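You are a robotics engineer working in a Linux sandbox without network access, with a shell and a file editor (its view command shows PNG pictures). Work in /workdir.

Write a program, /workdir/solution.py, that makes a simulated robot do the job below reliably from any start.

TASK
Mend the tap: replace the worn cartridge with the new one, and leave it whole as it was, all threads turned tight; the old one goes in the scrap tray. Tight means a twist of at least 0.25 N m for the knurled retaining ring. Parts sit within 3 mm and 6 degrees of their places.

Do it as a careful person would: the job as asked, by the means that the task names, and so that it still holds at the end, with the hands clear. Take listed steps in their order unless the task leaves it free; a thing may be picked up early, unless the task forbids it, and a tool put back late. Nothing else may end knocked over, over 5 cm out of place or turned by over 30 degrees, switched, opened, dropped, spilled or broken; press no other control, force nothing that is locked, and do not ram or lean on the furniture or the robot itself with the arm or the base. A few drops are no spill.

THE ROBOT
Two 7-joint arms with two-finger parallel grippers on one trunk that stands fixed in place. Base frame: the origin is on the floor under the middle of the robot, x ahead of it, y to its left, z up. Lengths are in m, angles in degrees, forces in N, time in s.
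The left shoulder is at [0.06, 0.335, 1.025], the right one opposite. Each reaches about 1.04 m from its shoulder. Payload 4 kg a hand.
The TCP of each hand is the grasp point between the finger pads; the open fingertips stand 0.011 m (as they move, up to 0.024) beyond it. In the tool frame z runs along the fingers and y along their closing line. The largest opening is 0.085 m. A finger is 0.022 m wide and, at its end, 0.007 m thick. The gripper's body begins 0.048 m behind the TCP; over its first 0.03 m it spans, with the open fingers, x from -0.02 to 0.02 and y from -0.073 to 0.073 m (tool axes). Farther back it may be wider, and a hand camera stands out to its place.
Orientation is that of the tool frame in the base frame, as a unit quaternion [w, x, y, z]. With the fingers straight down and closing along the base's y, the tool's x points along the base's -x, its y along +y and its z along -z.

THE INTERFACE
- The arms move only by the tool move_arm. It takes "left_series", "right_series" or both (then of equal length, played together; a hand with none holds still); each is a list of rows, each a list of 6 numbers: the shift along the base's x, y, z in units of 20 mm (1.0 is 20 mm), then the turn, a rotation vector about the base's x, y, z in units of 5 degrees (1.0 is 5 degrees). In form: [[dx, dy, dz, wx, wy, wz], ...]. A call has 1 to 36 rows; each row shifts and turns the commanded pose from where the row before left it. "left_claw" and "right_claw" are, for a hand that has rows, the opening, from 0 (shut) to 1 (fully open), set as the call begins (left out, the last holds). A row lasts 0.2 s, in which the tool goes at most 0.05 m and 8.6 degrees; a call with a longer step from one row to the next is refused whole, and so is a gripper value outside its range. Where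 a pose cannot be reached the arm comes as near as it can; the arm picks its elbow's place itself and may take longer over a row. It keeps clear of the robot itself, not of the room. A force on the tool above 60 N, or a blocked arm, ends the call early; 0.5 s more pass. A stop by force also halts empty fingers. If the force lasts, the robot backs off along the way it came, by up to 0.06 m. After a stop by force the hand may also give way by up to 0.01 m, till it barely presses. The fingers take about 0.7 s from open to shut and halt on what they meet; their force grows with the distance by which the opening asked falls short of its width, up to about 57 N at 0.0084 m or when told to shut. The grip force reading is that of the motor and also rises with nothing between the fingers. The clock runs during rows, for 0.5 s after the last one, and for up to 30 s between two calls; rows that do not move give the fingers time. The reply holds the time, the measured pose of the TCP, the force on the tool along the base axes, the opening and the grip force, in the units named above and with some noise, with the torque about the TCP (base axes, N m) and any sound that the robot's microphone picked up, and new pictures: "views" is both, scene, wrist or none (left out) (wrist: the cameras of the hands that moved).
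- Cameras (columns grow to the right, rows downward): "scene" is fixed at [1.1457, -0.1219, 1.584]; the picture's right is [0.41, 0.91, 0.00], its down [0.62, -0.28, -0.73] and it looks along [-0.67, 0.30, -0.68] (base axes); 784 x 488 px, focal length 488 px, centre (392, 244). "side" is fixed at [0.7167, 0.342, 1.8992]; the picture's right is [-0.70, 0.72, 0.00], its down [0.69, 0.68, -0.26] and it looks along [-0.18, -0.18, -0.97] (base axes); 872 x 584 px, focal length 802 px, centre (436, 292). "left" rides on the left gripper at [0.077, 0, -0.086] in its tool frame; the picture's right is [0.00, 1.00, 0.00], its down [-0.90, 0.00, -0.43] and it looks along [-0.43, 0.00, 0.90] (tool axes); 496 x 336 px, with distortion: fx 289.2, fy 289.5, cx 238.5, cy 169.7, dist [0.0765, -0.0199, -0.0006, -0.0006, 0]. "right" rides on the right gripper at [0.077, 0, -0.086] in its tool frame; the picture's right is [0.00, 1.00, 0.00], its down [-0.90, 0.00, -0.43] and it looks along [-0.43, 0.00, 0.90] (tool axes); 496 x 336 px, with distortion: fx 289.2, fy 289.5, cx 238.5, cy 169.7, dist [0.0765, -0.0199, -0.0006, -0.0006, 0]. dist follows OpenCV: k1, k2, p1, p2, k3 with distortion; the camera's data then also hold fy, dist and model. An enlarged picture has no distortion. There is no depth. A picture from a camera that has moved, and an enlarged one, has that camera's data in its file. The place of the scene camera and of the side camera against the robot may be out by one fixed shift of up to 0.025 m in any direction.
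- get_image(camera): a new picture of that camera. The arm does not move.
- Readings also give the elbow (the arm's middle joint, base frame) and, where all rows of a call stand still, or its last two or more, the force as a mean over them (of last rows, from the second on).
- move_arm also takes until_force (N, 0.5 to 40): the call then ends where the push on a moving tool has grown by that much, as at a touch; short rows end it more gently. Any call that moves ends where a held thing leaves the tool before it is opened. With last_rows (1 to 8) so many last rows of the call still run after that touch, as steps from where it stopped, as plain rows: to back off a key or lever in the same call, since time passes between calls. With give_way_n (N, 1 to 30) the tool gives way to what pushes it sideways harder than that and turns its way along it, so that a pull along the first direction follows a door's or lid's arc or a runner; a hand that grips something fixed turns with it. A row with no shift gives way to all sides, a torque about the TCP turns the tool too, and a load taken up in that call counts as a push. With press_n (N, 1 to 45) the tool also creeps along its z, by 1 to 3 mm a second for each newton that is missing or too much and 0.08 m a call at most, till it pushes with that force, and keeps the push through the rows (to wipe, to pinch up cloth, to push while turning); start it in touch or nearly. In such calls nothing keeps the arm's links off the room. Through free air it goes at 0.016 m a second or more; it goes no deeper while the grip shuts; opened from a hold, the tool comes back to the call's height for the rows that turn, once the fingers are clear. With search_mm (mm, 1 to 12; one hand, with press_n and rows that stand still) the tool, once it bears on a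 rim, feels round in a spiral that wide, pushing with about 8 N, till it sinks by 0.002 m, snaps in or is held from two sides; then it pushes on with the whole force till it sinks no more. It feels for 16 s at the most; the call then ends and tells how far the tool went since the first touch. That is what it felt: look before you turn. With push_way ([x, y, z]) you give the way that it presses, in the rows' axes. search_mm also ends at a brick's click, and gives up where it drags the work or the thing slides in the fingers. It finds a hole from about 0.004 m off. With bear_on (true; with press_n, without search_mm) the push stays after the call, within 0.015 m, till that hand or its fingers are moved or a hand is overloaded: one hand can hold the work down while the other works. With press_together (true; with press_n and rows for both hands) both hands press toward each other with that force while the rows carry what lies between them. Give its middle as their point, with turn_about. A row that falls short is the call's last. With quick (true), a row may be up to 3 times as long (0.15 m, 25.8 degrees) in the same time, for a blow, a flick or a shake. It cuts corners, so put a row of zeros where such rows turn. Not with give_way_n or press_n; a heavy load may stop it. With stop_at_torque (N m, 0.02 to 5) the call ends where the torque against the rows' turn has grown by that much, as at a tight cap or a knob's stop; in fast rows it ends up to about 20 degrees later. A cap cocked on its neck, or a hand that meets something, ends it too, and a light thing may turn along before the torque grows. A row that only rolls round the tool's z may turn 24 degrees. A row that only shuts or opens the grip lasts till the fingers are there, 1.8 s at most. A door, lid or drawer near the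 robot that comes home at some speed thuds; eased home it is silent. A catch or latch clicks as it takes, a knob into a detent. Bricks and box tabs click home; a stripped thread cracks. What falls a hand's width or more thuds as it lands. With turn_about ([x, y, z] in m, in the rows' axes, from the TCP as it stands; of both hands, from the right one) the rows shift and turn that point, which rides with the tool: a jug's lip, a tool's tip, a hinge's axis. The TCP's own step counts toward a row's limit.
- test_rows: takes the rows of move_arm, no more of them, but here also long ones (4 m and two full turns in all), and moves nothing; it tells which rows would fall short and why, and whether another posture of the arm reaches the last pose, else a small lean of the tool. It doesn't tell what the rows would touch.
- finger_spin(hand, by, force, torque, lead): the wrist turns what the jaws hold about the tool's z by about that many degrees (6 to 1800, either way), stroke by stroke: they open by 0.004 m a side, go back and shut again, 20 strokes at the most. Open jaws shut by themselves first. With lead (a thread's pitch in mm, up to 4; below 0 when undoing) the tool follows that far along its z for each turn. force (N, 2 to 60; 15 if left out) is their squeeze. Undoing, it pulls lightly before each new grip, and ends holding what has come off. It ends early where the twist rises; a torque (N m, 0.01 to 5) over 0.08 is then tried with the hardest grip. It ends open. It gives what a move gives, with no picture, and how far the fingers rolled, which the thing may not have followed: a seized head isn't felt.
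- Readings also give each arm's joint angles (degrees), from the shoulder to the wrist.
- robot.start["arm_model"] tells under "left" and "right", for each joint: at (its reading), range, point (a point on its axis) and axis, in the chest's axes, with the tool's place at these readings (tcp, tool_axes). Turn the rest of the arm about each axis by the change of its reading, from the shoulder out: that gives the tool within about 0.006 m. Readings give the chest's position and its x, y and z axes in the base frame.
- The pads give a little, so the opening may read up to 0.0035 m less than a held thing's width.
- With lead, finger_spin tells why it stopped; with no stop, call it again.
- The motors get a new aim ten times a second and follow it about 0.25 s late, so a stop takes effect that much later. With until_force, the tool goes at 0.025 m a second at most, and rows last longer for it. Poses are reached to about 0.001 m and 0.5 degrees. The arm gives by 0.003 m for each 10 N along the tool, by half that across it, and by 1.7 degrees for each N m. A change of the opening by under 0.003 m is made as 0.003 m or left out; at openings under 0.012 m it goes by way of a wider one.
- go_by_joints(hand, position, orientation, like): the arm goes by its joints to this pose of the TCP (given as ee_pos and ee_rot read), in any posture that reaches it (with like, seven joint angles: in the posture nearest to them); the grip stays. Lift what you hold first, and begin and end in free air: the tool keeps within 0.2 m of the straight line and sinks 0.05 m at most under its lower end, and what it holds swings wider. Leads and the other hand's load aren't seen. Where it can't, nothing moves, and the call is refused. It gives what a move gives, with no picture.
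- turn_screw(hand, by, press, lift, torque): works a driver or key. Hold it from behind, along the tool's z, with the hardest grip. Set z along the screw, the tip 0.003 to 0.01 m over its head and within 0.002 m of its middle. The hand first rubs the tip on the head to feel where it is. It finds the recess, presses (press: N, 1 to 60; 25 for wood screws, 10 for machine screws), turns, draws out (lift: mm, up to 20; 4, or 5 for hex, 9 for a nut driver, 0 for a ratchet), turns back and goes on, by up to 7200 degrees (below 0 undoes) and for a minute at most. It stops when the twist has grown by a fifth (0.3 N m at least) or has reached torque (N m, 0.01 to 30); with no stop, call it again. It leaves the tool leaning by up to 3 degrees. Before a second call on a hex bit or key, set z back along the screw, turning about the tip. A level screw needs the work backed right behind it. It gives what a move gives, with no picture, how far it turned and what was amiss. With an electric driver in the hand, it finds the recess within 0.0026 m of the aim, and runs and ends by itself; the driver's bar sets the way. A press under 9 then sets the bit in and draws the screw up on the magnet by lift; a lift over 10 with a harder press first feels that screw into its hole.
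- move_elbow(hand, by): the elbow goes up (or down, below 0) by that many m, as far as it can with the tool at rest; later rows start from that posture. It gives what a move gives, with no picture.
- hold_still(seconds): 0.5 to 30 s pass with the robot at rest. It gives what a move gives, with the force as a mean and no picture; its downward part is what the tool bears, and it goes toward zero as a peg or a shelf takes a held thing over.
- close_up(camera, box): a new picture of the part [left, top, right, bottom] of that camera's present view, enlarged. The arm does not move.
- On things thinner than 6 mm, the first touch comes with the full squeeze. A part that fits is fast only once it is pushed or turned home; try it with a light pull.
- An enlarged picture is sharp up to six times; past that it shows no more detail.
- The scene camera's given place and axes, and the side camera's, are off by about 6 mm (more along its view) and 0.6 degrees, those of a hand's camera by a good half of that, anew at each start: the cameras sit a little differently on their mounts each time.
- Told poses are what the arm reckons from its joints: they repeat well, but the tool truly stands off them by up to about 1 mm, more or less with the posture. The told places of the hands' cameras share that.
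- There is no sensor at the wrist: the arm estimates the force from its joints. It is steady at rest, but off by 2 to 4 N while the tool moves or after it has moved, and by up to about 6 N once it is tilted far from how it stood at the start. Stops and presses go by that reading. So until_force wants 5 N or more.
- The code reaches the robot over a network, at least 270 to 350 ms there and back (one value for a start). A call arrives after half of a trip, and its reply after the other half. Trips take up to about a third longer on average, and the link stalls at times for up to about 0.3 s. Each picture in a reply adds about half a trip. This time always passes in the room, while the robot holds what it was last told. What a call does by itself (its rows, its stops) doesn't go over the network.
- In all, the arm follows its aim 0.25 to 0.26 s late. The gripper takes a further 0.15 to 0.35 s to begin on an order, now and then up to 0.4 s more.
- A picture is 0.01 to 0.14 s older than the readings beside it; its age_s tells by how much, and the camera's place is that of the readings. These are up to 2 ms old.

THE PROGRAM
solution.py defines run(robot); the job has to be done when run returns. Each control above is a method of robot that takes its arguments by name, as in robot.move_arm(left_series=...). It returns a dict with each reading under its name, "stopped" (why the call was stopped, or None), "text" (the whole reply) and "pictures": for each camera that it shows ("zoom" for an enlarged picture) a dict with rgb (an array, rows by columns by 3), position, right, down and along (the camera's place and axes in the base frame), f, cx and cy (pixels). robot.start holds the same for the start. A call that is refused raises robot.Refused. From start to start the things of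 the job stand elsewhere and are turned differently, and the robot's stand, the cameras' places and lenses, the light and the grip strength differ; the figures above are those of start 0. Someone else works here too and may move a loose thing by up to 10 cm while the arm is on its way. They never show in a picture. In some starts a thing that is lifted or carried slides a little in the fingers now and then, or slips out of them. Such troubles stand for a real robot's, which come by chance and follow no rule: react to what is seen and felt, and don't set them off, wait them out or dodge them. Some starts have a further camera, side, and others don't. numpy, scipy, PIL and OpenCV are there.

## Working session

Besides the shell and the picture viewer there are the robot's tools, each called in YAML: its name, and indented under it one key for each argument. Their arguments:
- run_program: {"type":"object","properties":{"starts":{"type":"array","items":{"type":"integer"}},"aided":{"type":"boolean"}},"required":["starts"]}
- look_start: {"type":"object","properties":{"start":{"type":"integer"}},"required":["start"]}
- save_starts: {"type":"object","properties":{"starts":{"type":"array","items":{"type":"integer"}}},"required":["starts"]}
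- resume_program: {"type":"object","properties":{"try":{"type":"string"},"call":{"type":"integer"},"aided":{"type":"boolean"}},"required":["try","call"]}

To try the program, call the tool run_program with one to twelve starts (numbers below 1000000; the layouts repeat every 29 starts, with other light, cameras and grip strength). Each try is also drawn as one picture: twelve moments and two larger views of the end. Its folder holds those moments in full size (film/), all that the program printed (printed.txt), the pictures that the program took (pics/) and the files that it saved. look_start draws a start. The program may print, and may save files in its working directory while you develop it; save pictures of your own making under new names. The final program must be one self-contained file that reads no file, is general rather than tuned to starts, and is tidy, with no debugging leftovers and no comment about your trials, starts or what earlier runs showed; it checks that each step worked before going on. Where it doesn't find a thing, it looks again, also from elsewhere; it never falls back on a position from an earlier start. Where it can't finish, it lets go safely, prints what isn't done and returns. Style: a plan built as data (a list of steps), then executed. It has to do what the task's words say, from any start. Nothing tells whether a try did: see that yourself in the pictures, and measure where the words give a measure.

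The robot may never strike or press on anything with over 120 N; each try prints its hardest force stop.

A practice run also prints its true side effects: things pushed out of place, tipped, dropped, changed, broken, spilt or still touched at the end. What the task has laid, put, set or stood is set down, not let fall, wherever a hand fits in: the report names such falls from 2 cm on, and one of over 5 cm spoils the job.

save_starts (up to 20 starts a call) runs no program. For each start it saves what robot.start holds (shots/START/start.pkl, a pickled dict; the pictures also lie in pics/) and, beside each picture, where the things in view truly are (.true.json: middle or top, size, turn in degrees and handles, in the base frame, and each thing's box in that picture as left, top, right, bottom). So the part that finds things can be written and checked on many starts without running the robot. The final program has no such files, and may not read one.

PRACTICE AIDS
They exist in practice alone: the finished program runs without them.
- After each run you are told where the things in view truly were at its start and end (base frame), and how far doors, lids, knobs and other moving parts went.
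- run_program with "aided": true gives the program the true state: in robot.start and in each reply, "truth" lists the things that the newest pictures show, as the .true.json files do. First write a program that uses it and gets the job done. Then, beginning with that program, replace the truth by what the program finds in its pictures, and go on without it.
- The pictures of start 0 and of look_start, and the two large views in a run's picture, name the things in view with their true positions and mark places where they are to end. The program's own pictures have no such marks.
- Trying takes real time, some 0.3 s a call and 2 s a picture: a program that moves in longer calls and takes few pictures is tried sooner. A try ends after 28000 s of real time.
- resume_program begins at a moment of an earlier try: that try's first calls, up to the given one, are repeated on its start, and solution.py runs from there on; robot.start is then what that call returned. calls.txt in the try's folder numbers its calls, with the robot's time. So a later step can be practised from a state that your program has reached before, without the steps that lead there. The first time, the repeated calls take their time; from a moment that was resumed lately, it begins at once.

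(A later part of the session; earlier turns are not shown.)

View /workdir/runs/056_start3005/film.png

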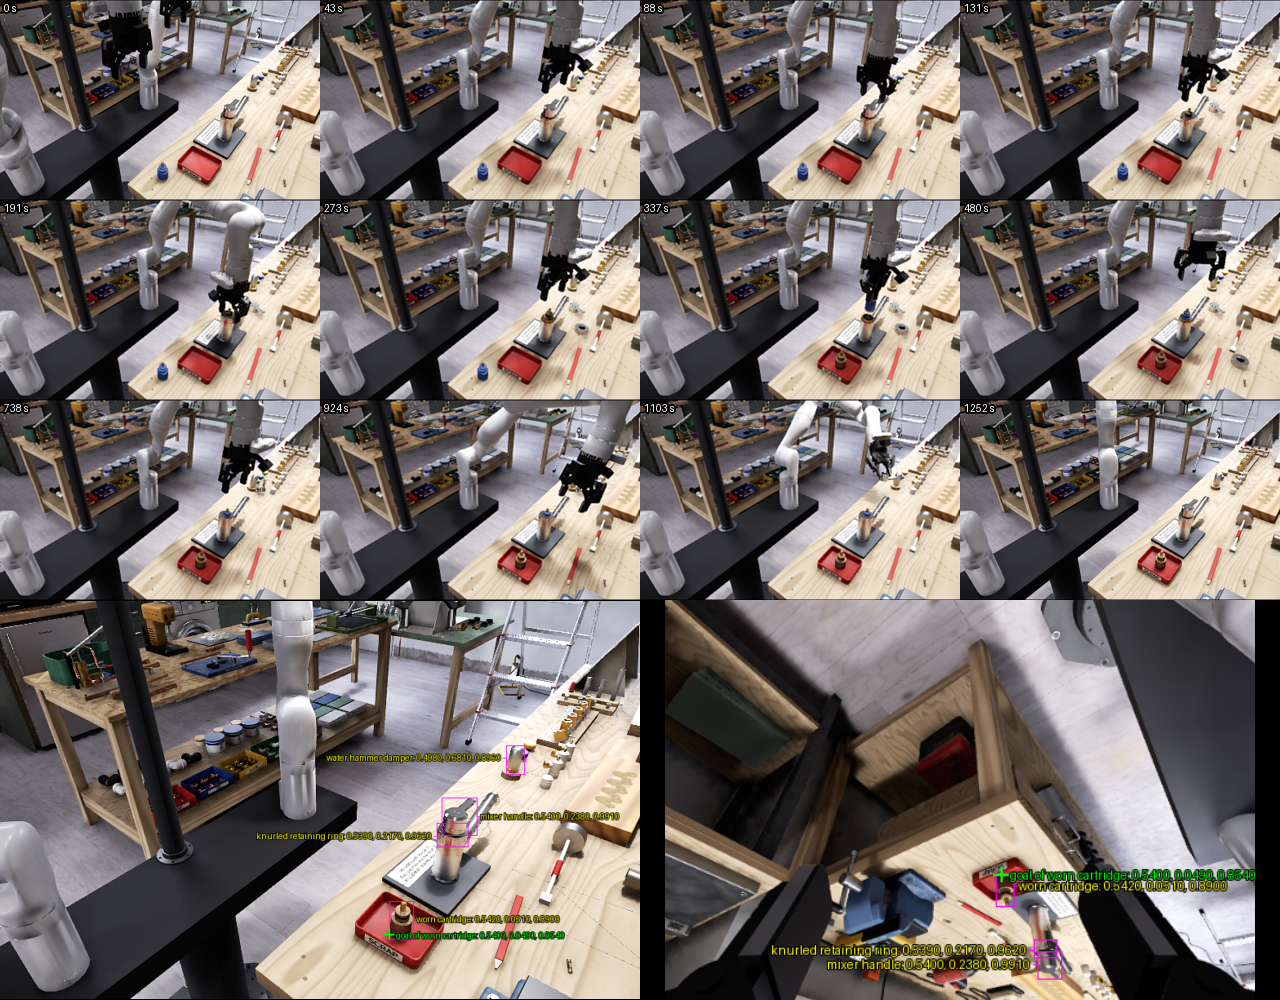

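View /workdir/runs/056_start3020/film.png

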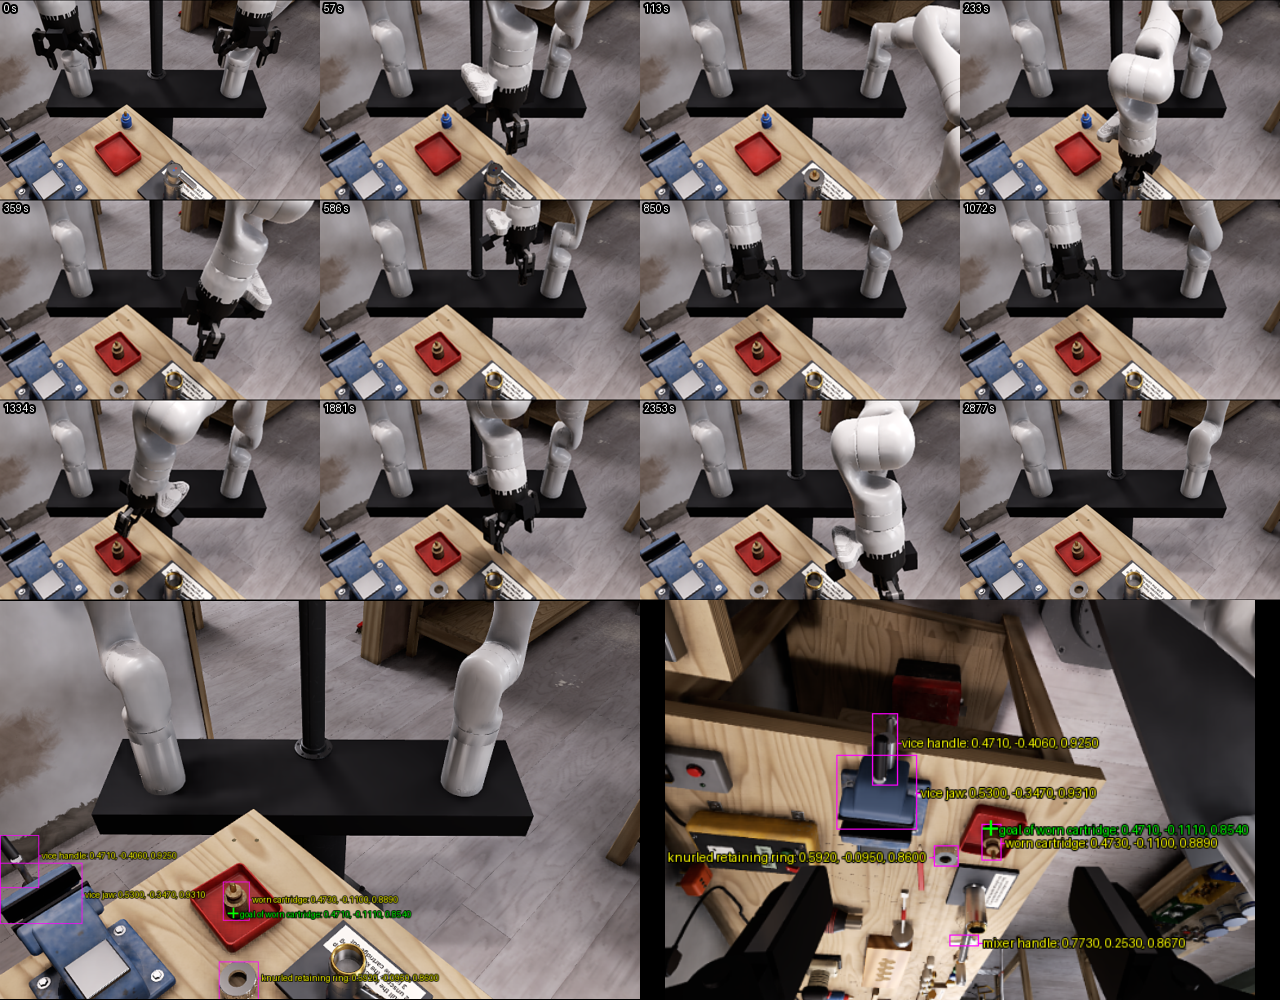

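```bash
cd /workdir; ls; ls dev; ls -d tries/056* 2>/dev/null || ls -d */056* | head -20; cmp solution.py dev/old/final_056.py && echo same
```

```text
dev
pics
runs
shots
solution.py
start0
a1.py
a2.py
bench.pkl
bn.py
e1.py
e2.py
e3.py
e4.py
e5.py
e6.py
ed.py
ev.sh
fb.py
kin.py
ld.py
lib.py
lib2.py
log.py
log2.py
m.py
mk.sh
mp.py
mt.py
off.py
old
p1.py
p2.py
p2c.py
p3.py
p4.py
pl.py
pl2.py
refs.pkl
resume.txt
rs.py
tr.sh
undef.py
x1.py
x2.py
x3.py
x4.py
runs/056_start3000
runs/056_start3003
runs/056_start3005
runs/056_start3008
runs/056_start3010
runs/056_start3013
runs/056_start3015
runs/056_start3018
runs/056_start3020
runs/056_start3023
runs/056_start3025
runs/056_start3028
same
```

```bash
cd /workdir; cat dev/p4.py 2>/dev/null | head -700
```

```text
# ---------------------------------------------------------------- room on the bench

LYING = 0.015  # about how high over the bench the middle of a fallen part is


class Ground:
    """A map of where the bench is bare wood, round the tap. Each view has a vote on what it shows."""
    HALF, STEP = 0.42, 0.002

    def __init__(self, tap, views):
        self.centre = spot(tap)
        maps = [view.from_above(self.centre, self.HALF, self.STEP) for view in views]
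        self.points = maps[0][0]
        local = carried(inverse(tap), self.points)
        self.under_tap = inside(local, widened(PLATE, 0.006)) | inside(local, (0, 0.19, -0.014, 0.014))
        self.border = inside(local, widened(PLATE, 0.035)) & ~inside(local, widened(PLATE, 0.012))
        samples = np.concatenate([rgb[known & self.border & (rgb.max(2) < 250)] for _, rgb, known in maps])
        self.wood = np.median(self.yellowness(samples))
        self.votes = self.to_thing = self.to_brink = np.zeros(self.border.shape)

    @staticmethod
    def yellowness(rgb):
        return np.log((rgb[..., 1] + 10) / (rgb[..., 2] + 10))

    def hidden(self, view, rods, height=0.0):
        """The cells that the rods hide from a view, with a margin."""
        points = self.points.reshape(-1, 3) + height * UP
        return morph(Shape(rods=rods).hides(points, spot(view.pose)).reshape(self.border.shape), cv2.MORPH_DILATE, 9)

    def add(self, view, rods):
        _, rgb, known = view.from_above(self.centre, self.HALF, self.STEP)
        known = morph(known, cv2.MORPH_ERODE, 9) & ~self.hidden(view, rods)
        rgb = cv2.GaussianBlur(cv2.morphologyEx(rgb, cv2.MORPH_CLOSE, np.ones((3, 3))), (0, 0), 0.8)
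        sharp = norm(np.gradient(np.log(rgb[..., 2] + 10)), axis=0) > 0.11
        yellow, glare = self.yellowness(rgb) - self.wood, rgb[..., 1] > 235
        thing = morph(sharp | (yellow > 0.15) | (yellow < -0.09) & ~glare, cv2.MORPH_CLOSE, 7)
        self.vote(known * np.where(thing, -1.1, np.where(glare, 0.3, 1.0)))

    def avoid(self, point):
        self.vote(-4 * (self.distances(point) < 0.03))

    def vote(self, votes):
        self.votes = np.clip(self.votes + votes, -2, 2)
        taken = morph((self.votes <= 0) | self.under_tap, cv2.MORPH_OPEN, 3)
        labels = cv2.connectedComponents(np.uint8(~taken))[1]
        bare = np.isin(labels, labels[self.border]) & ~taken
        wide = morph(bare, cv2.MORPH_OPEN, 9) | self.under_tap
        bench = cv2.fillConvexPoly(np.uint8(wide), cv2.convexHull(cv2.findNonZero(np.uint8(wide))), 1)
        self.to_thing, self.to_brink = (
            self.STEP * cv2.distanceTransform(np.pad(np.uint8(mask), 1), cv2.DIST_L2, 5)[1:-1, 1:-1]
            for mask in (bare, bench))

    def distances(self, point):
        return norm((self.points - point)[..., :2], axis=2)

    def cells(self, points):
        cells = np.round((points - self.points[0, 0])[..., :2] / self.STEP).astype(int)
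        return tuple(np.moveaxis(np.clip(cells, 0, len(self.points) - 1), -1, 0))

    def room(self, points):
        """How far it is from each point to the nearest thing on the bench, or to its edge."""
        return self.to_thing[self.cells(points)]

    def inland(self, points):
        """How far it is from each point to the bench's edge."""
        return self.to_brink[self.cells(points)]

    def harm(self, points, heights):
        """How bad it would be for a part to fall from these heights onto these points."""
        return heights * (1 + 40 * lack(self.room(points), 0.06)) + 25 * lack(self.inland(points), 0.04 + heights)

    def slopes(self, view, rods):
        """How the colours slope in a view, at the height of a lying part; where it shows, and where rods hide it."""
        _, rgb, known = view.from_above(self.centre + LYING * UP, self.HALF, self.STEP)
        slopes = np.dstack(np.gradient(cv2.GaussianBlur(np.log(rgb + 10), (0, 0), 0.8), axis=(0, 1)))
        hidden = self.hidden(view, rods, LYING)
        return slopes * ~hidden[..., None], morph(known, cv2.MORPH_ERODE, 7), hidden

    def changes(self, views, rods, old_views, old_rods):
        """For each cell, the share of the views that show something new there, against old ones from their poses."""
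        changed, shown = 0, 0.3
        for view, old_view in zip(views, old_views):
            (now, known, hidden), (then, was_known, _) = self.slopes(view, rods), self.slopes(old_view, old_rods)
            known &= was_known & ~hidden
            new = norm(now - then, axis=2) > 0.14 + 0.4 * cv2.dilate(norm(then, axis=2), np.ones((3, 3)))
            changed, shown = changed + morph(new & known, cv2.MORPH_CLOSE, 9) * known, shown + known
        return changed / shown

    def news(self, changes, near):
        """The places on the bench that have changed most, those near a point first."""
        heat = cv2.GaussianBlur(changes * (self.to_brink > 0), (0, 0), 0.012 / self.STEP)
        weight = np.exp(-self.distances(near) / 0.5)
        for _ in range(8):
            cell = np.unravel_index((heat * weight).argmax(), heat.shape)
            if heat[cell] > 0.12:
                yield self.points[cell]
            heat[self.distances(self.points[cell]) < 0.05] = 0


def morph(mask, kind, size):
    return cv2.morphologyEx(np.uint8(mask), kind, disc(size)) > 0


def lack(value, wanted):
    return np.maximum(wanted - value, 0)


def cheapest(costs):
    """The indices of the finite costs, from the lowest up."""
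    return np.argsort(costs)[:np.isfinite(costs).sum()]


def hand_balls(opening):
    """Middles and radii of balls that wrap the fingers, knuckles, body, camera and wrist, in tool axes."""
    half = [(0, opening / 2 + 0.005, 0.010, 0.012), (0, opening / 2 + 0.014, -0.018, 0.018),
            (0, opening / 8 + 0.043, -0.055, 0.022), (0.08, 0.02, -0.095, 0.028)]
    balls = [(x, side * y, z, radius) for x, y, z, radius in half for side in (-1, 1)]
    balls = np.array(balls + [(0, 0, -0.09, 0.045), (0, 0, -0.15, 0.048), (0, 0, -0.21, 0.048)])
    return balls[:, :3], balls[:, 3]


def distance_to_rod(points, start, end):
    share = np.clip((points - start) @ (end - start) / norm(end - start) ** 2, 0, 1)
    return norm(points - start - share[..., None] * (end - start), axis=-1)


def grasp_pose(part, pose, yaw, lean):
    """The tool's pose that takes a part with the ends of the pads."""
    axes, angle = leant(yaw, lean), np.radians(abs(lean))
    corner = 0.007 * np.cos(angle) + 0.011 * np.sin(angle)  # how far the fingertips reach under the grip
    if is_standing(pose):
        pad = point_of(pose, part.tips + corner)
    else:
        pad = point_of(pose, part.waist)
        pad[2] = max(pad[2], part.lowest(pose) + part.floor + corner)
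    return frame(pad - (fingertips(part.width) - 0.007) * axes[:, 2], axes)


def fouls(tools, part, pose):
    """Whether a finger, on its way to each of these poses, would strike what stands out from the part itself."""
    x, y, z = np.moveaxis(carried(inverse(tools) @ pose, part.shape.points), -1, 0)
    return ((abs(x) < 0.0132) & (abs(y) > part.width / 2 + 0.003) & (z < fingertips(part.width) - 0.003)).any(-1)


def setting_lean(part, in_hand, margin=0):
    """The hand's lean that brings a part nearest to upright when it is set down, and the quarter turns then left.

    The part may still be tilted a little at that lean, as far as it rights itself; that tilt is given too.
    A handle on its side with its lever raised has three turns left: the lever bars all grasps but by way of its head.
    """
    lean, ways = np.degrees(np.arctan2(in_hand[0, 2], -in_hand[2, 2])), []
    for turns, slack in (0, 22), (1, 11), (-1, 11), (2, 11):
        wanted = wrap(lean + 90 * turns)
        given = np.clip(wanted, -32, 48)
        barred = part is HANDLE and abs(turns) == 1 and (leant(0, wanted) @ in_hand[:3, 0])[2] > 0.1
        if abs(wanted - given) <= slack - margin:
            ways.append((given, 3 if barred else abs(turns), abs(wanted - given)))
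    return min(ways, key=lambda way: way[1])


def turning_cost(part, pose, yaw, lean):
    """What it takes to stand a part up with a grasp: a quarter turn more costs 0.12."""
    _, left, tilt = setting_lean(part, leant(yaw, lean).T @ pose[:3, :3], margin=2.5)
    return 0.12 * left + 0.0008 * tilt


def backed_off(tool, distance):
    return tool @ frame(-distance * UP)


# ---------------------------------------------------------------- the job

BENCH_GUESS = 0.85  # only to find the tap; its true height is measured there
TRAVEL = 0.215  # the height over the bench at which the empty hand's TCP goes about
LEVELS = np.array([0.06, 0.085, 0.115, 0.143, 0.165])  # and those at which a held part's foot may go
CLUTTER = 0.055  # how high the other things on the bench are taken to be
DEPTH = 0.32  # how far behind the tap hand and wrist may go: farther back, things on the wall overhang the bench
WRIST = 0.31  # how far behind the TCP the wrist is
HOVER = 0.06  # how far back along its axis the hand waits before a grasp
AXIAL = [(0, 0), (0, HOVER / 2), (0, HOVER), (0.04, HOVER), (0.08, HOVER)]  # ways of the hand: up and back
VERTICAL = [(0.04, 0), (0.08, 0)]
CROWDED = 0.27  # from this crowding on, the hand would touch something
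PLAY = 0.022  # how much wider than a part the fingers open
MOUNT_PLAY = np.array([0.003, 0.003, 0.003, 0.35, 0.35, 0.35])
HOME = 0.0022  # a part that is seen no higher than this over its home is home
TIGHT = 0.25  # N m


class Job:
    """What is known of the work, and the moves and looks that the steps are made of."""

    def __init__(self, robot):
        self.robot = robot
        self.arms = [Arm(robot, name) for name in ("left", "right")]
        self.arm = self.tap = self.tray = self.ground = None
        self.bench = BENCH_GUESS
        self.poses = {}  # where each part rests; for the held one, where it was taken from
        self.homes = {}  # how high over each seat its part was first seen: so it looks when it is home
        self.held = self.in_hand = None
        self.fallen = set()  # parts that have not been seen since they slipped
        self.blocked = []  # grasps that have just failed
        self.old_views, self.old_rods = [], []  # the bench as it was before the work began

    def on_tap(self, height, yaw=None):
        return upright(point_of(self.tap, height), yaw_of(self.tap) if yaw is None else yaw)

    def is_on_tap(self, pose):
        return apart(pose, self.tap) < 0.02 and pose[2, 3] > self.bench + 0.06

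    def is_in_tray(self, part, pose):
        middle = carried(inverse(self.tray), part.middle(pose)[None])[0]
        return inside(middle, widened(TRAY, -0.008)) and middle[2] < 0.045

    def is_seated(self, part, pose):
        return apart(pose, self.tap) < 0.003 and tilt_of(pose) < 6 and abs(self.over_seat(part, pose)) < 0.01

    def over_seat(self, part, pose):
        return pose[2, 3] - point_of(self.tap, part.seat)[2]

    def shape_of(self, part, pose):
        return part.sunk if self.is_on_tap(pose) else part.shape

    def rods(self, but=None):
        """The room that the tap and its parts take up, wherever they are known to be."""
        things = [(self.tap, TAP_RODS)]
        things += [(self.arm.pose @ self.in_hand if part is self.held else pose, part.shape.rods)
                   for part, pose in self.poses.items() if part is not but and part not in self.fallen]
        return [(*carried(pose, [start, end]), radius) for pose, rods in things for start, end, radius in rods]

    # ---- getting about

    def outward(self, pose):
        """The yaw at which the wrist is in the middle of its range, over a pose."""
        return self.arm.linkage.azimuth(spot(pose)) + 180

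    def reach_to(self, points):
        return norm((points - self.arm.linkage.shoulder)[..., :2], axis=-1)

    def is_clear_of_wall(self, point):
        if self.tap is None:
            return True
        across = self.tap[:3, 1]
        return (point - spot(self.tap)) @ across * np.sign(spot(self.tap) @ across) < DEPTH

    def can_take(self, tool):
        return (self.is_clear_of_wall(spot(tool)) and self.is_clear_of_wall(point_of(tool, -WRIST))
                and self.arm.linkage.posture(tool) is not None)

    def reaches(self, *tools):
        """Whether the arm can take each of these poses, and rise from it."""
        return all(abs(self.arm.linkage.twist(pose)) < 145 and self.can_take(pose)
                   for tool in tools for pose in (tool, raised(tool, 0.06)))

    def leaning(self, point, axes, place):
        """The first pose place(axes) that is within reach, with the tool leant ever more outward."""
        hinge = heading(self.arm.linkage.azimuth(point) - 90)
        for lean in [*range(0, 52, 4), -8, -16, -24]:
            pose = place(turn(lean * hinge) @ axes)
            if self.can_take(pose):
                return pose
        raise Trouble("the place is out of reach")

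    def overhead(self, tool, height=TRAVEL):
        point = np.r_[spot(tool)[:2], self.bench + height]
        return self.leaning(point, tool[:3, :3], lambda axes: frame(point, axes))

    def facing(self, point, yaw, height=TRAVEL, lean=0):
        """A pose at a height over the bench, with the fingers pointing at a point."""
        drop = self.bench + height - point[2]
        return self.leaning(point, leant(yaw, lean), lambda axes: frame(point + axes[:, 2] * drop / axes[2, 2], axes))

    def rise(self):
        """Go up to the height of travel, at first without turning the tool."""
        arm = self.arm
        height = arm.pose[2, 3] - self.bench
        if height < TRAVEL - 0.01:
            arm.move(self.overhead(arm.aim, min(height + 0.055, TRAVEL)), pace=0.012, slack=0.03)
        if height < TRAVEL - 0.065:
            arm.move(self.overhead(arm.aim), slack=0.02)

    def travel(self, tool, opening=None):
        """Go to a pose with the hand empty; by the joints, if the wrist comes to a stop on the straight way."""
        self.rise()
        self.arm.lift_elbow()
        try:
            self.arm.move(tool, opening)
        except Shortfall:
            self.arm.move(self.overhead(self.arm.aim, TRAVEL + 0.07), slack=0.1)
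            self.arm.swing_to(self.overhead(tool, TRAVEL + 0.07))
            self.arm.move(tool, opening)

    def headroom(self, points, lean):
        """How high over each point the held part's foot has to be, for it and the leaning hand to pass."""
        needed = np.where(self.ground.room(points) < 0.03, LEVELS[1], LEVELS[0])
        flare = np.tan(np.radians(min(lean + 28, 66)))
        for start, end, radius in self.rods(self.held):
            bulge = radius * norm((end - start)[:2]) / norm(end - start)
            for point in np.linspace(start, end, 6):
                gaps = np.maximum(norm((points - point)[..., :2], axis=-1) - radius - 0.065, 0)
                needed = np.maximum(needed, point[2] - self.bench + bulge + 0.015 - gaps / flare)
        return needed

    def route(self, start, end, lean):
< truncated lines 306-429 >
...ses = [], []
        for twist in min(itertools.combinations(sorted(tools), 3), key=drawback):
            self.travel(tools[twist], FULL_OPENING)
            views.append(self.arm.look())
            closes.append(self.arm.enlarge(views[-1], point, 0.065))
        return views, closes

    def make_out_on_tap(self, part):
        """The score and the pose of a part, if it is caught on the tap: higher than its seat, or askew."""
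        views, closes = self.close_looks(part, part.middle(self.on_tap(part.seat + 0.01)))
        self.track_tap(views[1])
        starts = [frame(point_of(self.tap, part.seat), axes) for axes in tilts(48, 12)]
        return fit_freely(closes, part, part.sunk, (HUB if part is HANDLE else part).sunk, starts,
                          block(0.012, 0.002, np.arange(0, 0.04, 0.002)), lambda pose: 1)

    def make_out(self, part, place, changes):
        """The score and the pose of a part, if it is what has changed at a place: it may lie or lean any way."""
        def trust(pose):
            new = changes[self.ground.cells(carried(pose, body.shape.points))].mean()
            return min(2 * new, 1) * np.clip(1.3 + (part.lowest(pose) - self.bench) / 0.01, 0, 1)

        body, closes = HUB if part is HANDLE else part, self.close_looks(part, place + LYING * UP)[1]
        for view in closes:
            self.blank_tap(view, part)
        starts = np.concatenate([frame(place + block(0.03, 0.03)) @ body.resting(axes) for axes in tilts(180, 15)])
        return fit_freely(closes, part, part.shape, body.shape, starts,
                          block(0.014, 0.002, np.linspace(0, PLATE_TOP, 4)), trust)

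    def search(self, part):
        """Ever more fits of a lost part: on the tap, and then wherever the bench is not as it was."""
        last, views = self.poses[part], []
        if apart(last, self.tap) < 0.1:
            yield self.make_out_on_tap(part)
        for old in self.old_views:
            self.travel(old.tool, FULL_OPENING)
            views.append(self.arm.look())
        changes = self.ground.changes(views, self.rods(part), self.old_views, self.old_rods)
        for place in filter(self.is_clear_of_wall, self.ground.news(changes, spot(last))):
            yield self.make_out(part, place, changes)

    def levelled(self, part, pose):
        """A found pose, laid flat on the bench, the plate or the tray's floor if it is nearly so."""
        flat = part.settled(pose)
        height = part.lowest(flat) - self.bench
        drop = height - (TRAY_FLOOR if self.is_in_tray(part, pose) else PLATE_TOP * (height > PLATE_TOP / 2))
        return raised(flat, -drop) if abs(tilt_of(flat) - tilt_of(pose)) < 5 and abs(drop) < 0.005 else pose

    def locate(self, part, yaw=None):
        """Find a part where it was last, or else search for it."""
        last = self.poses[part]
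        if part not in self.fallen:
            view = self.look_at(np.r_[part.middle(last)[:2], self.bench], self.outward(last) if yaw is None else yaw)
            if apart(view.tool, self.tap) < 0.1:
                self.track_tap(view)
            if self.find(view, part, self.poses[part]):
                return self.poses[part]
        self.fallen.add(part)
        score, pose = 0, None
        for fit in self.search(part):
            score, pose = best([(score, pose), fit])
            if score > 0.5:
                break
        if score < 0.4:
            raise Trouble(f"the {part.name} is not to be seen")
        self.fallen.discard(part)
        self.poses[part] = self.levelled(part, pose)
        return self.poses[part]

    def inspect(self, part):
        """How much higher than home a part stands on the tap."""
        pose = self.locate(part)
        if not self.is_seated(part, pose):
            raise Trouble(f"the {part.name} does not sit on the tap")
        return self.over_seat(part, pose) - self.homes.get(part.seat, 0)

    def find_tray(self):
        for view in self.looks_round(spot(self.tray)):
            found = tray_patches(view, spot(self.tray), 0.26)
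            if found:
                self.tray = found[0]
                return view
        raise Trouble("the scrap tray is not to be seen")

    def tray_cover(self, view):
        """The share of the tray's floor, as far as a view can show it, that is not red."""
        points, rgb, known = view.from_above(point_of(self.tray, 0.015), 0.07, 0.002)
        floor = known & inside(carried(inverse(self.tray), points), widened(TRAY, -0.012))
        hidden = Shape(rods=self.rods() if self.held else ()).hides(points[floor], spot(view.pose))
        return (~is_red(rgb[floor][~hidden])).sum() / max((~hidden).sum(), 0.4 * len(hidden), 1)

    # ---- taking and letting go

    def tool_for(self, pose):
        """The tool's pose that brings the held part to a pose."""
        return pose @ inverse(self.in_hand)

    def grasps(self, part, pose):
        """Yaws and leans at which the fingers can take a part, each with a cost."""
        yaws = dict.fromkeys(self.outward(pose) + np.arange(-120, 121, 20), 0)
        if is_standing(pose):
            if part is HANDLE:  # on the flats of its hub, best with the lever under the camera
                yaws = {yaw_of(pose) + side * angle: cost for side in (-1, 1)
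                        for angle, cost in ((168.75, 0), (146.25, 0.004), (11.25, 0.008), (33.75, 0.012))}
            return [(yaw, lean, cost + 0.0012 * abs(lean)) for yaw, cost in yaws.items() for lean in range(-36, 55, 6)]
        if tilt_of(pose) < 135:
            yaws = bearing(pose[:3, 2]) + [0, 180]
        elif part is HANDLE:
            yaws = yaw_of(pose) + [-90, 90]
        if part is WORN:  # it may lie in the tray as it lies now
            return [(yaw, lean, 0.0012 * abs(lean)) for yaw in yaws for lean in range(-36, 55, 6)]
        return [(yaw, lean, 0.0001 * abs(lean) + turning_cost(part, pose, yaw, lean))
                for yaw in yaws for lean in range(-38, 57, 4)]

    def choose_grasp(self, part, pose):
        """The yaw and the lean of a grasp that is clear of other things and brings the part on its way, or None."""
        options = np.array(self.grasps(part, pose))
        tools = np.array([grasp_pose(part, pose, yaw, lean) for yaw, lean, _ in options])
        costs = options[:, 2] + 0.00005 * np.abs(wrap(options[:, 0] - self.outward(pose)))
        costs += 0.05 * np.abs(tools[:, :3, 1] @ pose[:3, 2])
        costs += sum(0.05 * (np.abs(tools - tool).max((1, 2)) < 0.3) for tool in self.blocked)
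        if not self.is_on_tap(pose):
            crowded = self.crowding(tools, part, AXIAL)
            costs += np.where((crowded > CROWDED) | fouls(tools, part, pose), np.inf, crowded)
        goal = self.on_tap(part.seat)
        if part is WORN:  # with some reach to spare, as the tray is placed less exactly than the tap
            goal = frame(TRAY_FLOOR * UP - 0.015 * heading(self.outward(self.tray))) @ self.tray
        order = cheapest(costs)
        for direct, index in itertools.product((part is WORN or is_standing(pose), False), order):
            yaw, lean, _ = options[index]
            goal_yaw = yaw + yaw_of(goal) - yaw_of(pose) if part is HANDLE else self.outward(goal)
            at_goal = [grasp_pose(part, goal, goal_yaw, lean)] if direct else []
            if (self.reaches(tools[index], backed_off(tools[index], HOVER), *at_goal)
                    and not (direct and costs[index] > costs[order[0]] + 0.06)):
                return yaw, lean
        return None

    def shove_cost(self, part, pose, shift):
        """How bad it is for a part to be pushed by a shift: for what is in its way, and for where it ends."""
        path = part.middle(pose) + np.outer(np.linspace(0.25, 1, 4), shift)
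        gaps, aside = (np.min([distance_to_rod(path * scale, start * scale, end * scale) - radius
                               for start, end, radius in self.rods(part)], 0) for scale in (1, np.array([1, 1, 0.01])))
        on_plate = (self.clutter(path) == PLATE_TOP) & (part.lowest(pose) > self.bench + PLATE_TOP / 2)
        return (10 * lack(gaps, 0.022).mean() + 3 * (lack(self.ground.room(path), 0.03) * ~on_plate).mean()
                + 3 * lack(aside[-1], 0.08) + 3 * self.remoteness(path)[-1] + 4 * lack(0.68, self.reach_to(path[-1]))
                + 0.3 * (self.choose_grasp(part, frame(shift) @ pose) is None))

    def shoves(self, part, pose):
        """The ways to push a part with shut fingers: a cost, and where the tool begins and ends."""
        twist, side, lean = grid(range(-120, 121, 40), range(0, 360, 45), (10, 30, 50)).T
        axes, middle = attitude(self.outward(pose) + twist, lean[:, None] * heading(side)), part.middle(pose)
        points = carried(pose, part.shape.points) - middle
        for ahead in heading(np.arange(0, 360, 20)):
            behind = (points @ ahead)[abs(points @ np.cross(UP, ahead)) < 0.018].min() - 0.02
            tips = np.r_[middle[:2], part.lowest(pose) + 0.014] + behind * ahead
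            starts = frame(tips - fingertips(0) * axes[:, :, 2], axes)
            failed = sum(0.1 * (np.abs(starts - tool).max((1, 2)) < 0.5) for tool in self.blocked)
            crowded = self.crowding(starts, None, AXIAL, 0)
            for length in 0.04, 0.06, 0.08, 0.1:
                ends = frame(length * ahead) @ starts
                crowded = np.maximum(crowded, self.crowding(ends, part, AXIAL[:1], 0))
                costs = np.where(crowded < CROWDED, 2 * crowded + failed + 0.0003 * lean, np.inf)
                for index in cheapest(costs)[:30]:
                    if self.reaches(starts[index], ends[index]):
                        cost = costs[index] + self.shove_cost(part, pose, (length - 0.01) * ahead)
                        yield cost, starts[index], ends[index]
                        break

    def shove(self, part):
        """Push a part that the fingers cannot get round toward open bench."""
        arm, pose = self.arm, self.poses[part]
        _, start, end = min(self.shoves(part, pose), key=lambda shove: shove[0], default=[None] * 3)
        if start is None or self.is_on_tap(pose):
            self.blocked.clear()
            raise Trouble(f"the fingers cannot get at the {part.name}")
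        self.blocked.append(start)
        self.travel(self.overhead(backed_off(start, HOVER)), 0)
        arm.move(backed_off(start, HOVER))
        if arm.feel_to(start, 0.004) and arm.feel_to(start):
            arm.shift(0.003)
        if arm.pose[2, 3] > start[2, 3] + 0.014:
            raise Trouble(f"the fingers met something on their way behind the {part.name}")
        self.fallen.add(part)
        start = arm.aim
        arm.feel_to(raised(end, start[2, 3] - end[2, 3]), 0.004)
        arm.move(start, pace=0.005)
        arm.move(backed_off(start, HOVER), pace=0.012)
        self.blocked.clear()

    def find_grasp(self, part):
        """Look at a part and choose how to take it; if there is no way, or two have failed, push it clear first."""
        for _ in range(4):
            last = self.poses[part]
            self.locate(part, self.choose_grasp(part, last)[0] if self.is_seated(part, last) else None)
            choice = self.choose_grasp(part, self.poses[part])
            if choice is not None and (len(self.blocked) < 2 or self.is_on_tap(self.poses[part])):
                return choice
            self.shove(part)
        raise Trouble(f"the {part.name} cannot be pushed clear")

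    def approach(self, part):
        """Bring the open fingers round a part, looking at it again on the way."""
        arm, (yaw, lean), seen = self.arm, self.find_grasp(part), self.poses[part]
        hover = backed_off(grasp_pose(part, seen, yaw, lean), HOVER)
        self.travel(self.overhead(hover), part.width + PLAY)
        self.blocked.append(grasp_pose(part, seen, yaw, lean))
        arm.move(hover)
        if not self.find(arm.look(), part, seen, 0.37):
            raise Trouble(f"the {part.name} is no longer where it was seen")
        pose = self.poses[part]
        if part is HANDLE or not is_standing(pose):
            yaw += turn_between(seen[:3, :3], pose[:3, :3])[2]
        else:
            self.poses[part] = pose = pose @ upright(0 * UP, yaw - yaw_of(pose))
        grasp = grasp_pose(part, pose, yaw, lean)
        arm.move(backed_off(grasp, 0.04))
        if arm.feel_to(grasp, 0.004) and arm.feel_to(grasp) and norm(spot(arm.pose) - spot(grasp)) > 0.005:
            raise Trouble(f"the fingers met something on their way to the {part.name}")

    def shut_on(self, part):
        """Grip a part; the pads bring it to their middle and square it."""
        self.arm.grip(0)
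        if abs(self.arm.opening - part.width) > 0.003:
            raise Trouble(f"the fingers have missed the {part.name}")
        self.blocked.clear()
        pad = frame((fingertips(part.width) - 0.007) * UP)
        in_pads = inverse(self.arm.pose @ pad) @ self.poses[part]
        axis = in_pads[:3, 2]
        self.in_hand = pad @ frame(axes=turn(np.degrees(np.cross(axis, axis * [1, 0, 1])))) @ in_pads
        self.in_hand[1, 3] = 0

    def pick_up(self, part):
        self.approach(part)
        if part is RING and self.is_seated(part, self.poses[part]):
            self.unscrew()
        else:
            self.shut_on(part)
        self.held = part
        if not self.is_on_tap(self.poses[part]):
            self.arm.move(backed_off(self.arm.aim, HOVER), pace=0.012, slack=0.02)
        elif self.arm.shift(0.036, rows=18):
            raise Trouble(f"the {part.name} does not come off")

    def take(self, part, goal):
        """Have a part in the fingers so that it can go to a goal. One that lies is first stood up on the bench."""
        for _ in range(6):
            self.pick_up(part)
            tool = self.tool_for(goal)
            if is_standing(self.poses[part]) and tilt_of(tool) > 140 and self.reaches(tool):
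                return
            self.put_on_bench()
        raise Trouble(f"the {part.name} cannot be stood up")

    def unscrew(self):
        """Undo the ring stroke by stroke, pulling lightly after each, till it comes away."""
        arm, stroke = self.arm, 200
        for _ in range(12):
            pose = self.poses[RING] = upright(spot(self.poses[RING]), self.outward(self.tap) - stroke / 2)
            arm.move(grasp_pose(RING, pose, yaw_of(pose), 0), RING.width + 0.016)
            self.shut_on(RING)
            start = arm.pose[2, 3]
            arm.shift(0.001)
            arm.shift(PITCH * stroke / 360, stroke, rows=12)
            arm.shift(0.002)
            if arm.pose[2, 3] - start > 0.0026:
                return
            arm.grip(RING.width + 0.016)
            pose[2, 3] += min(PITCH * stroke / 360, 0.0045 - self.over_seat(RING, pose))
        raise Trouble("the ring does not come off")

    def let_go(self, pose):
        """Open the fingers on a part that rests at a pose, and draw them away."""
        part, self.held = self.held, None
```

```bash
cd /workdir; sed -n 303,432p dev/p4.py
```

```text
        return needed

    def route(self, start, end, lean):
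        """The corners of a way for the held part's foot that is low, over bare bench and far from its edge."""
        bends = (start + end) / 2 + grid(span(0.12, 0.02), span(0.12, 0.02), [0])
        heights = np.linspace(LEVELS[:, None], LEVELS, 16, axis=-1)
        legs = []  # the cost for each bend, each level at the leg's tip and each level at the bend
        for tip in start, end:
            path, height = np.linspace(tip, bends, 16, axis=1)[:, None, None], tip[2] - self.bench
            climbs = np.abs(LEVELS - height) * self.ground.harm(tip, (LEVELS + height) / 2)
            legs.append(norm((bends - tip)[:, None, None, :2], axis=-1) * self.ground.harm(path, heights).mean(-1)
                        + climbs[:, None] + 100 * lack(heights, self.headroom(path, lean)).max(-1))
        costs = legs[0].min(1) + legs[1].min(1)
        bend, level = np.unravel_index(costs.argmin(), costs.shape)
        first, last = (leg[bend, :, level].argmin() for leg in legs)
        return np.c_[np.array([start, bends[bend], end])[:, :2], LEVELS[[first, level, last]]]

    def carry(self, tool):
        """Bring the held part to over a pose of the tool."""
        arm, ends = self.arm, (self.arm.aim, tool)
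        hangs = [end[2, 3] - self.held.lowest(end @ self.in_hand) for end in ends]
        leans = [yaw_and_lean(end)[1] for end in ends]
        first, bend, last = self.route(*(spot(end) - hang * UP for end, hang in zip(ends, hangs)),
                                       max(map(norm, leans)))
        twist = np.mean([arm.linkage.twist(end) for end in ends])
        midway = frame(bend, attitude(self.outward(frame(bend)) + twist, np.mean(leans, 0)))
        arm.move(self.overhead(arm.aim, first[2] + hangs[0]), pace=0.012, slack=0.02)
        if apart(*ends) > 0.03:
            arm.move(self.overhead(midway, bend[2] + max(hangs)), pace=0.02, slack=0.02)
        arm.move(self.overhead(tool, last[2] + hangs[1]), pace=0.02)
        if arm.opening < self.held.width - 0.008:
            raise Slip("the fingers are empty")

    def crowding(self, tools, part, way, opening=None):
        """How much the hand lacks of easy room among all else but a part, on a way to each of these poses."""
        middles, radii = hand_balls(part.width + PLAY if opening is None else opening)
        balls = carried(tools, middles)
        swept = np.array([balls + lift * UP - back * tools[:, None, :3, 2] for lift, back in way])
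        gaps = np.min([distance_to_rod(swept, start, end) - radius for start, end, radius in self.rods(part)], (0, 1))
        gaps = (gaps - radii).min(-1)
        room = np.maximum(self.ground.room(balls), balls[..., 2] - self.bench - self.clutter(balls)) - radii
        return (lack(gaps, 0.02) + 5 * lack(gaps, 0.004) + 100 * lack(gaps, -0.004)
                + 0.3 * lack(room, 0.012).sum(-1) + lack(room, 0).sum(-1))

    def clutter(self, points):
        """How high the things near each point are taken to be, the tap's rods apart."""
        return np.where(inside(carried(inverse(self.tap), points), widened(PLATE, 0.012)), PLATE_TOP, CLUTTER)

    # ---- looking

    def look_at(self, point, yaw, height=TRAVEL, lean=0):
        self.travel(self.facing(point, yaw, height, lean), FULL_OPENING)
        return self.arm.look()

    def looks_round(self, point):
        """Views of a place from above, and then of the bench round it."""
        for twist, way in enumerate([None, *range(0, 360, 60)]):
            place = point if way is None else point + 0.23 * heading(yaw_of(self.tap) + way)
            if way is None or 0.3 < self.reach_to(place) < 0.9 and self.is_clear_of_wall(place):
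                yield self.look_at(place, self.outward(frame(place)) + 40 * (twist % 3 - 1), TRAVEL + 0.06)

    def blank_tap(self, view, part):
        """Leave the tall things out of a view: they may hide some of a part on the bench."""
        corners = np.concatenate([heading(np.arange(0, 360, 30)), [UP, -UP]])
        for start, end, radius in self.rods(part):
            points = np.linspace(start, end, 12)
            points = points[points[:, 2] > self.bench + 0.072]
            if len(points):
                view.blank((points[:, None] + radius * corners).reshape(-1, 3))

    def track_tap(self, view, half=0.0):
        """Follow the tap, which stands loose, by its plate; tell whether that was seen."""
        start = self.tap
        if half:
            guess = match_tap(view, spot(self.tap), half)[1]
            start = frame(spot(guess), turn(wrap(yaw_of(guess) - yaw_of(start)) * UP) @ start[:3, :3])
        pose, share = refine([view], TAP, start, np.array([0.003, 0.003, 0, 0, 0, 2]), (0.005, 0.003, 0.001, 0.001))
        if share < 0.6:
            return not half and self.track_tap(view, 0.12)
        for part, place in self.poses.items():
            if self.is_on_tap(place):
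                self.poses[part] = pose @ inverse(self.tap) @ place
        self.tap = pose
        return True

    def enlarge(self, view, part, pose):
        return self.arm.enlarge(view, part.middle(pose), 0.055 if part is HANDLE else 0.04)

    def find(self, view, part, last, wanted=0.5):
        """Place a part that rests about as last says, from the present view; tell whether it does."""
        def sift(view, pose, half, swing):
            if not self.is_on_tap(last):
                self.blank_tap(view, part)
            pivot = spot(pose) if is_standing(pose) else part.middle(pose)
            yaws = span(swing if part is HANDLE or not is_standing(pose) else 0, 3)
            return best([slide([view], shape, start, block(half, 0.001))
                         for start in upright(pivot, yaws) @ frame(-pivot) @ pose])[1]

        shape, seated = self.shape_of(part, last), self.is_seated(part, last)
        if seated:
            close, play, wanted = self.enlarge(view, part, last), [0.0002, 0.0002, 0.001, 0, 0, 2], 0.46
            heights = [point_of(self.tap, part.seat + height) for height in np.arange(-0.002, 0.01, 0.0005)]
            starts = [best([best_of([close], shape, upright(heights, yaw))
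                            for yaw in yaw_of(last) + span(12 if part is HANDLE else 0, 1)])[1]]
        else:
            rough = sift(view, last, 0.022, 36)
            close, play = self.enlarge(view, part, rough), [0.001, 0.001, 0.0001, 0, 0, 2]
            starts = [last, sift(close, rough, 0.01, 12)]
        score, pose = best([merit([close], shape, start, play, (0.002, 0.001)) for start in starts])
        if score < wanted or not colour_fits(close, part, pose):
            return False
        if seated:
            self.homes.setdefault(part.seat, self.over_seat(part, pose))
        self.poses[part] = pose
        return True

    def close_looks(self, part, point):
        """Views of a point from three sides on which little is in the way, and their enlargements."""
        def drawback(twists):
            return sum(hidden[twist] for twist in twists) + 0.006 * lack(np.diff(twists), 100).sum()

        things, eye = Shape(rods=self.rods(part)), inverse(self.old_views[0].tool) @ self.old_views[0].pose
        tools = {twist: self.facing(point, self.outward(frame(point)) + twist, TRAVEL + 0.015, -15)
                 for twist in range(-120, 121, 20)}
        hidden = {twist: things.hides(point + block(0.02, 0.01), spot(tool @ eye)).mean()
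                  for twist, tool in tools.items()}
        views, closes = [], []
        for twist in min(itertools.combinations(sorted(tools), 3), key=drawback):
            self.travel(tools[twist], FULL_OPENING)
            views.append(self.arm.look())
```

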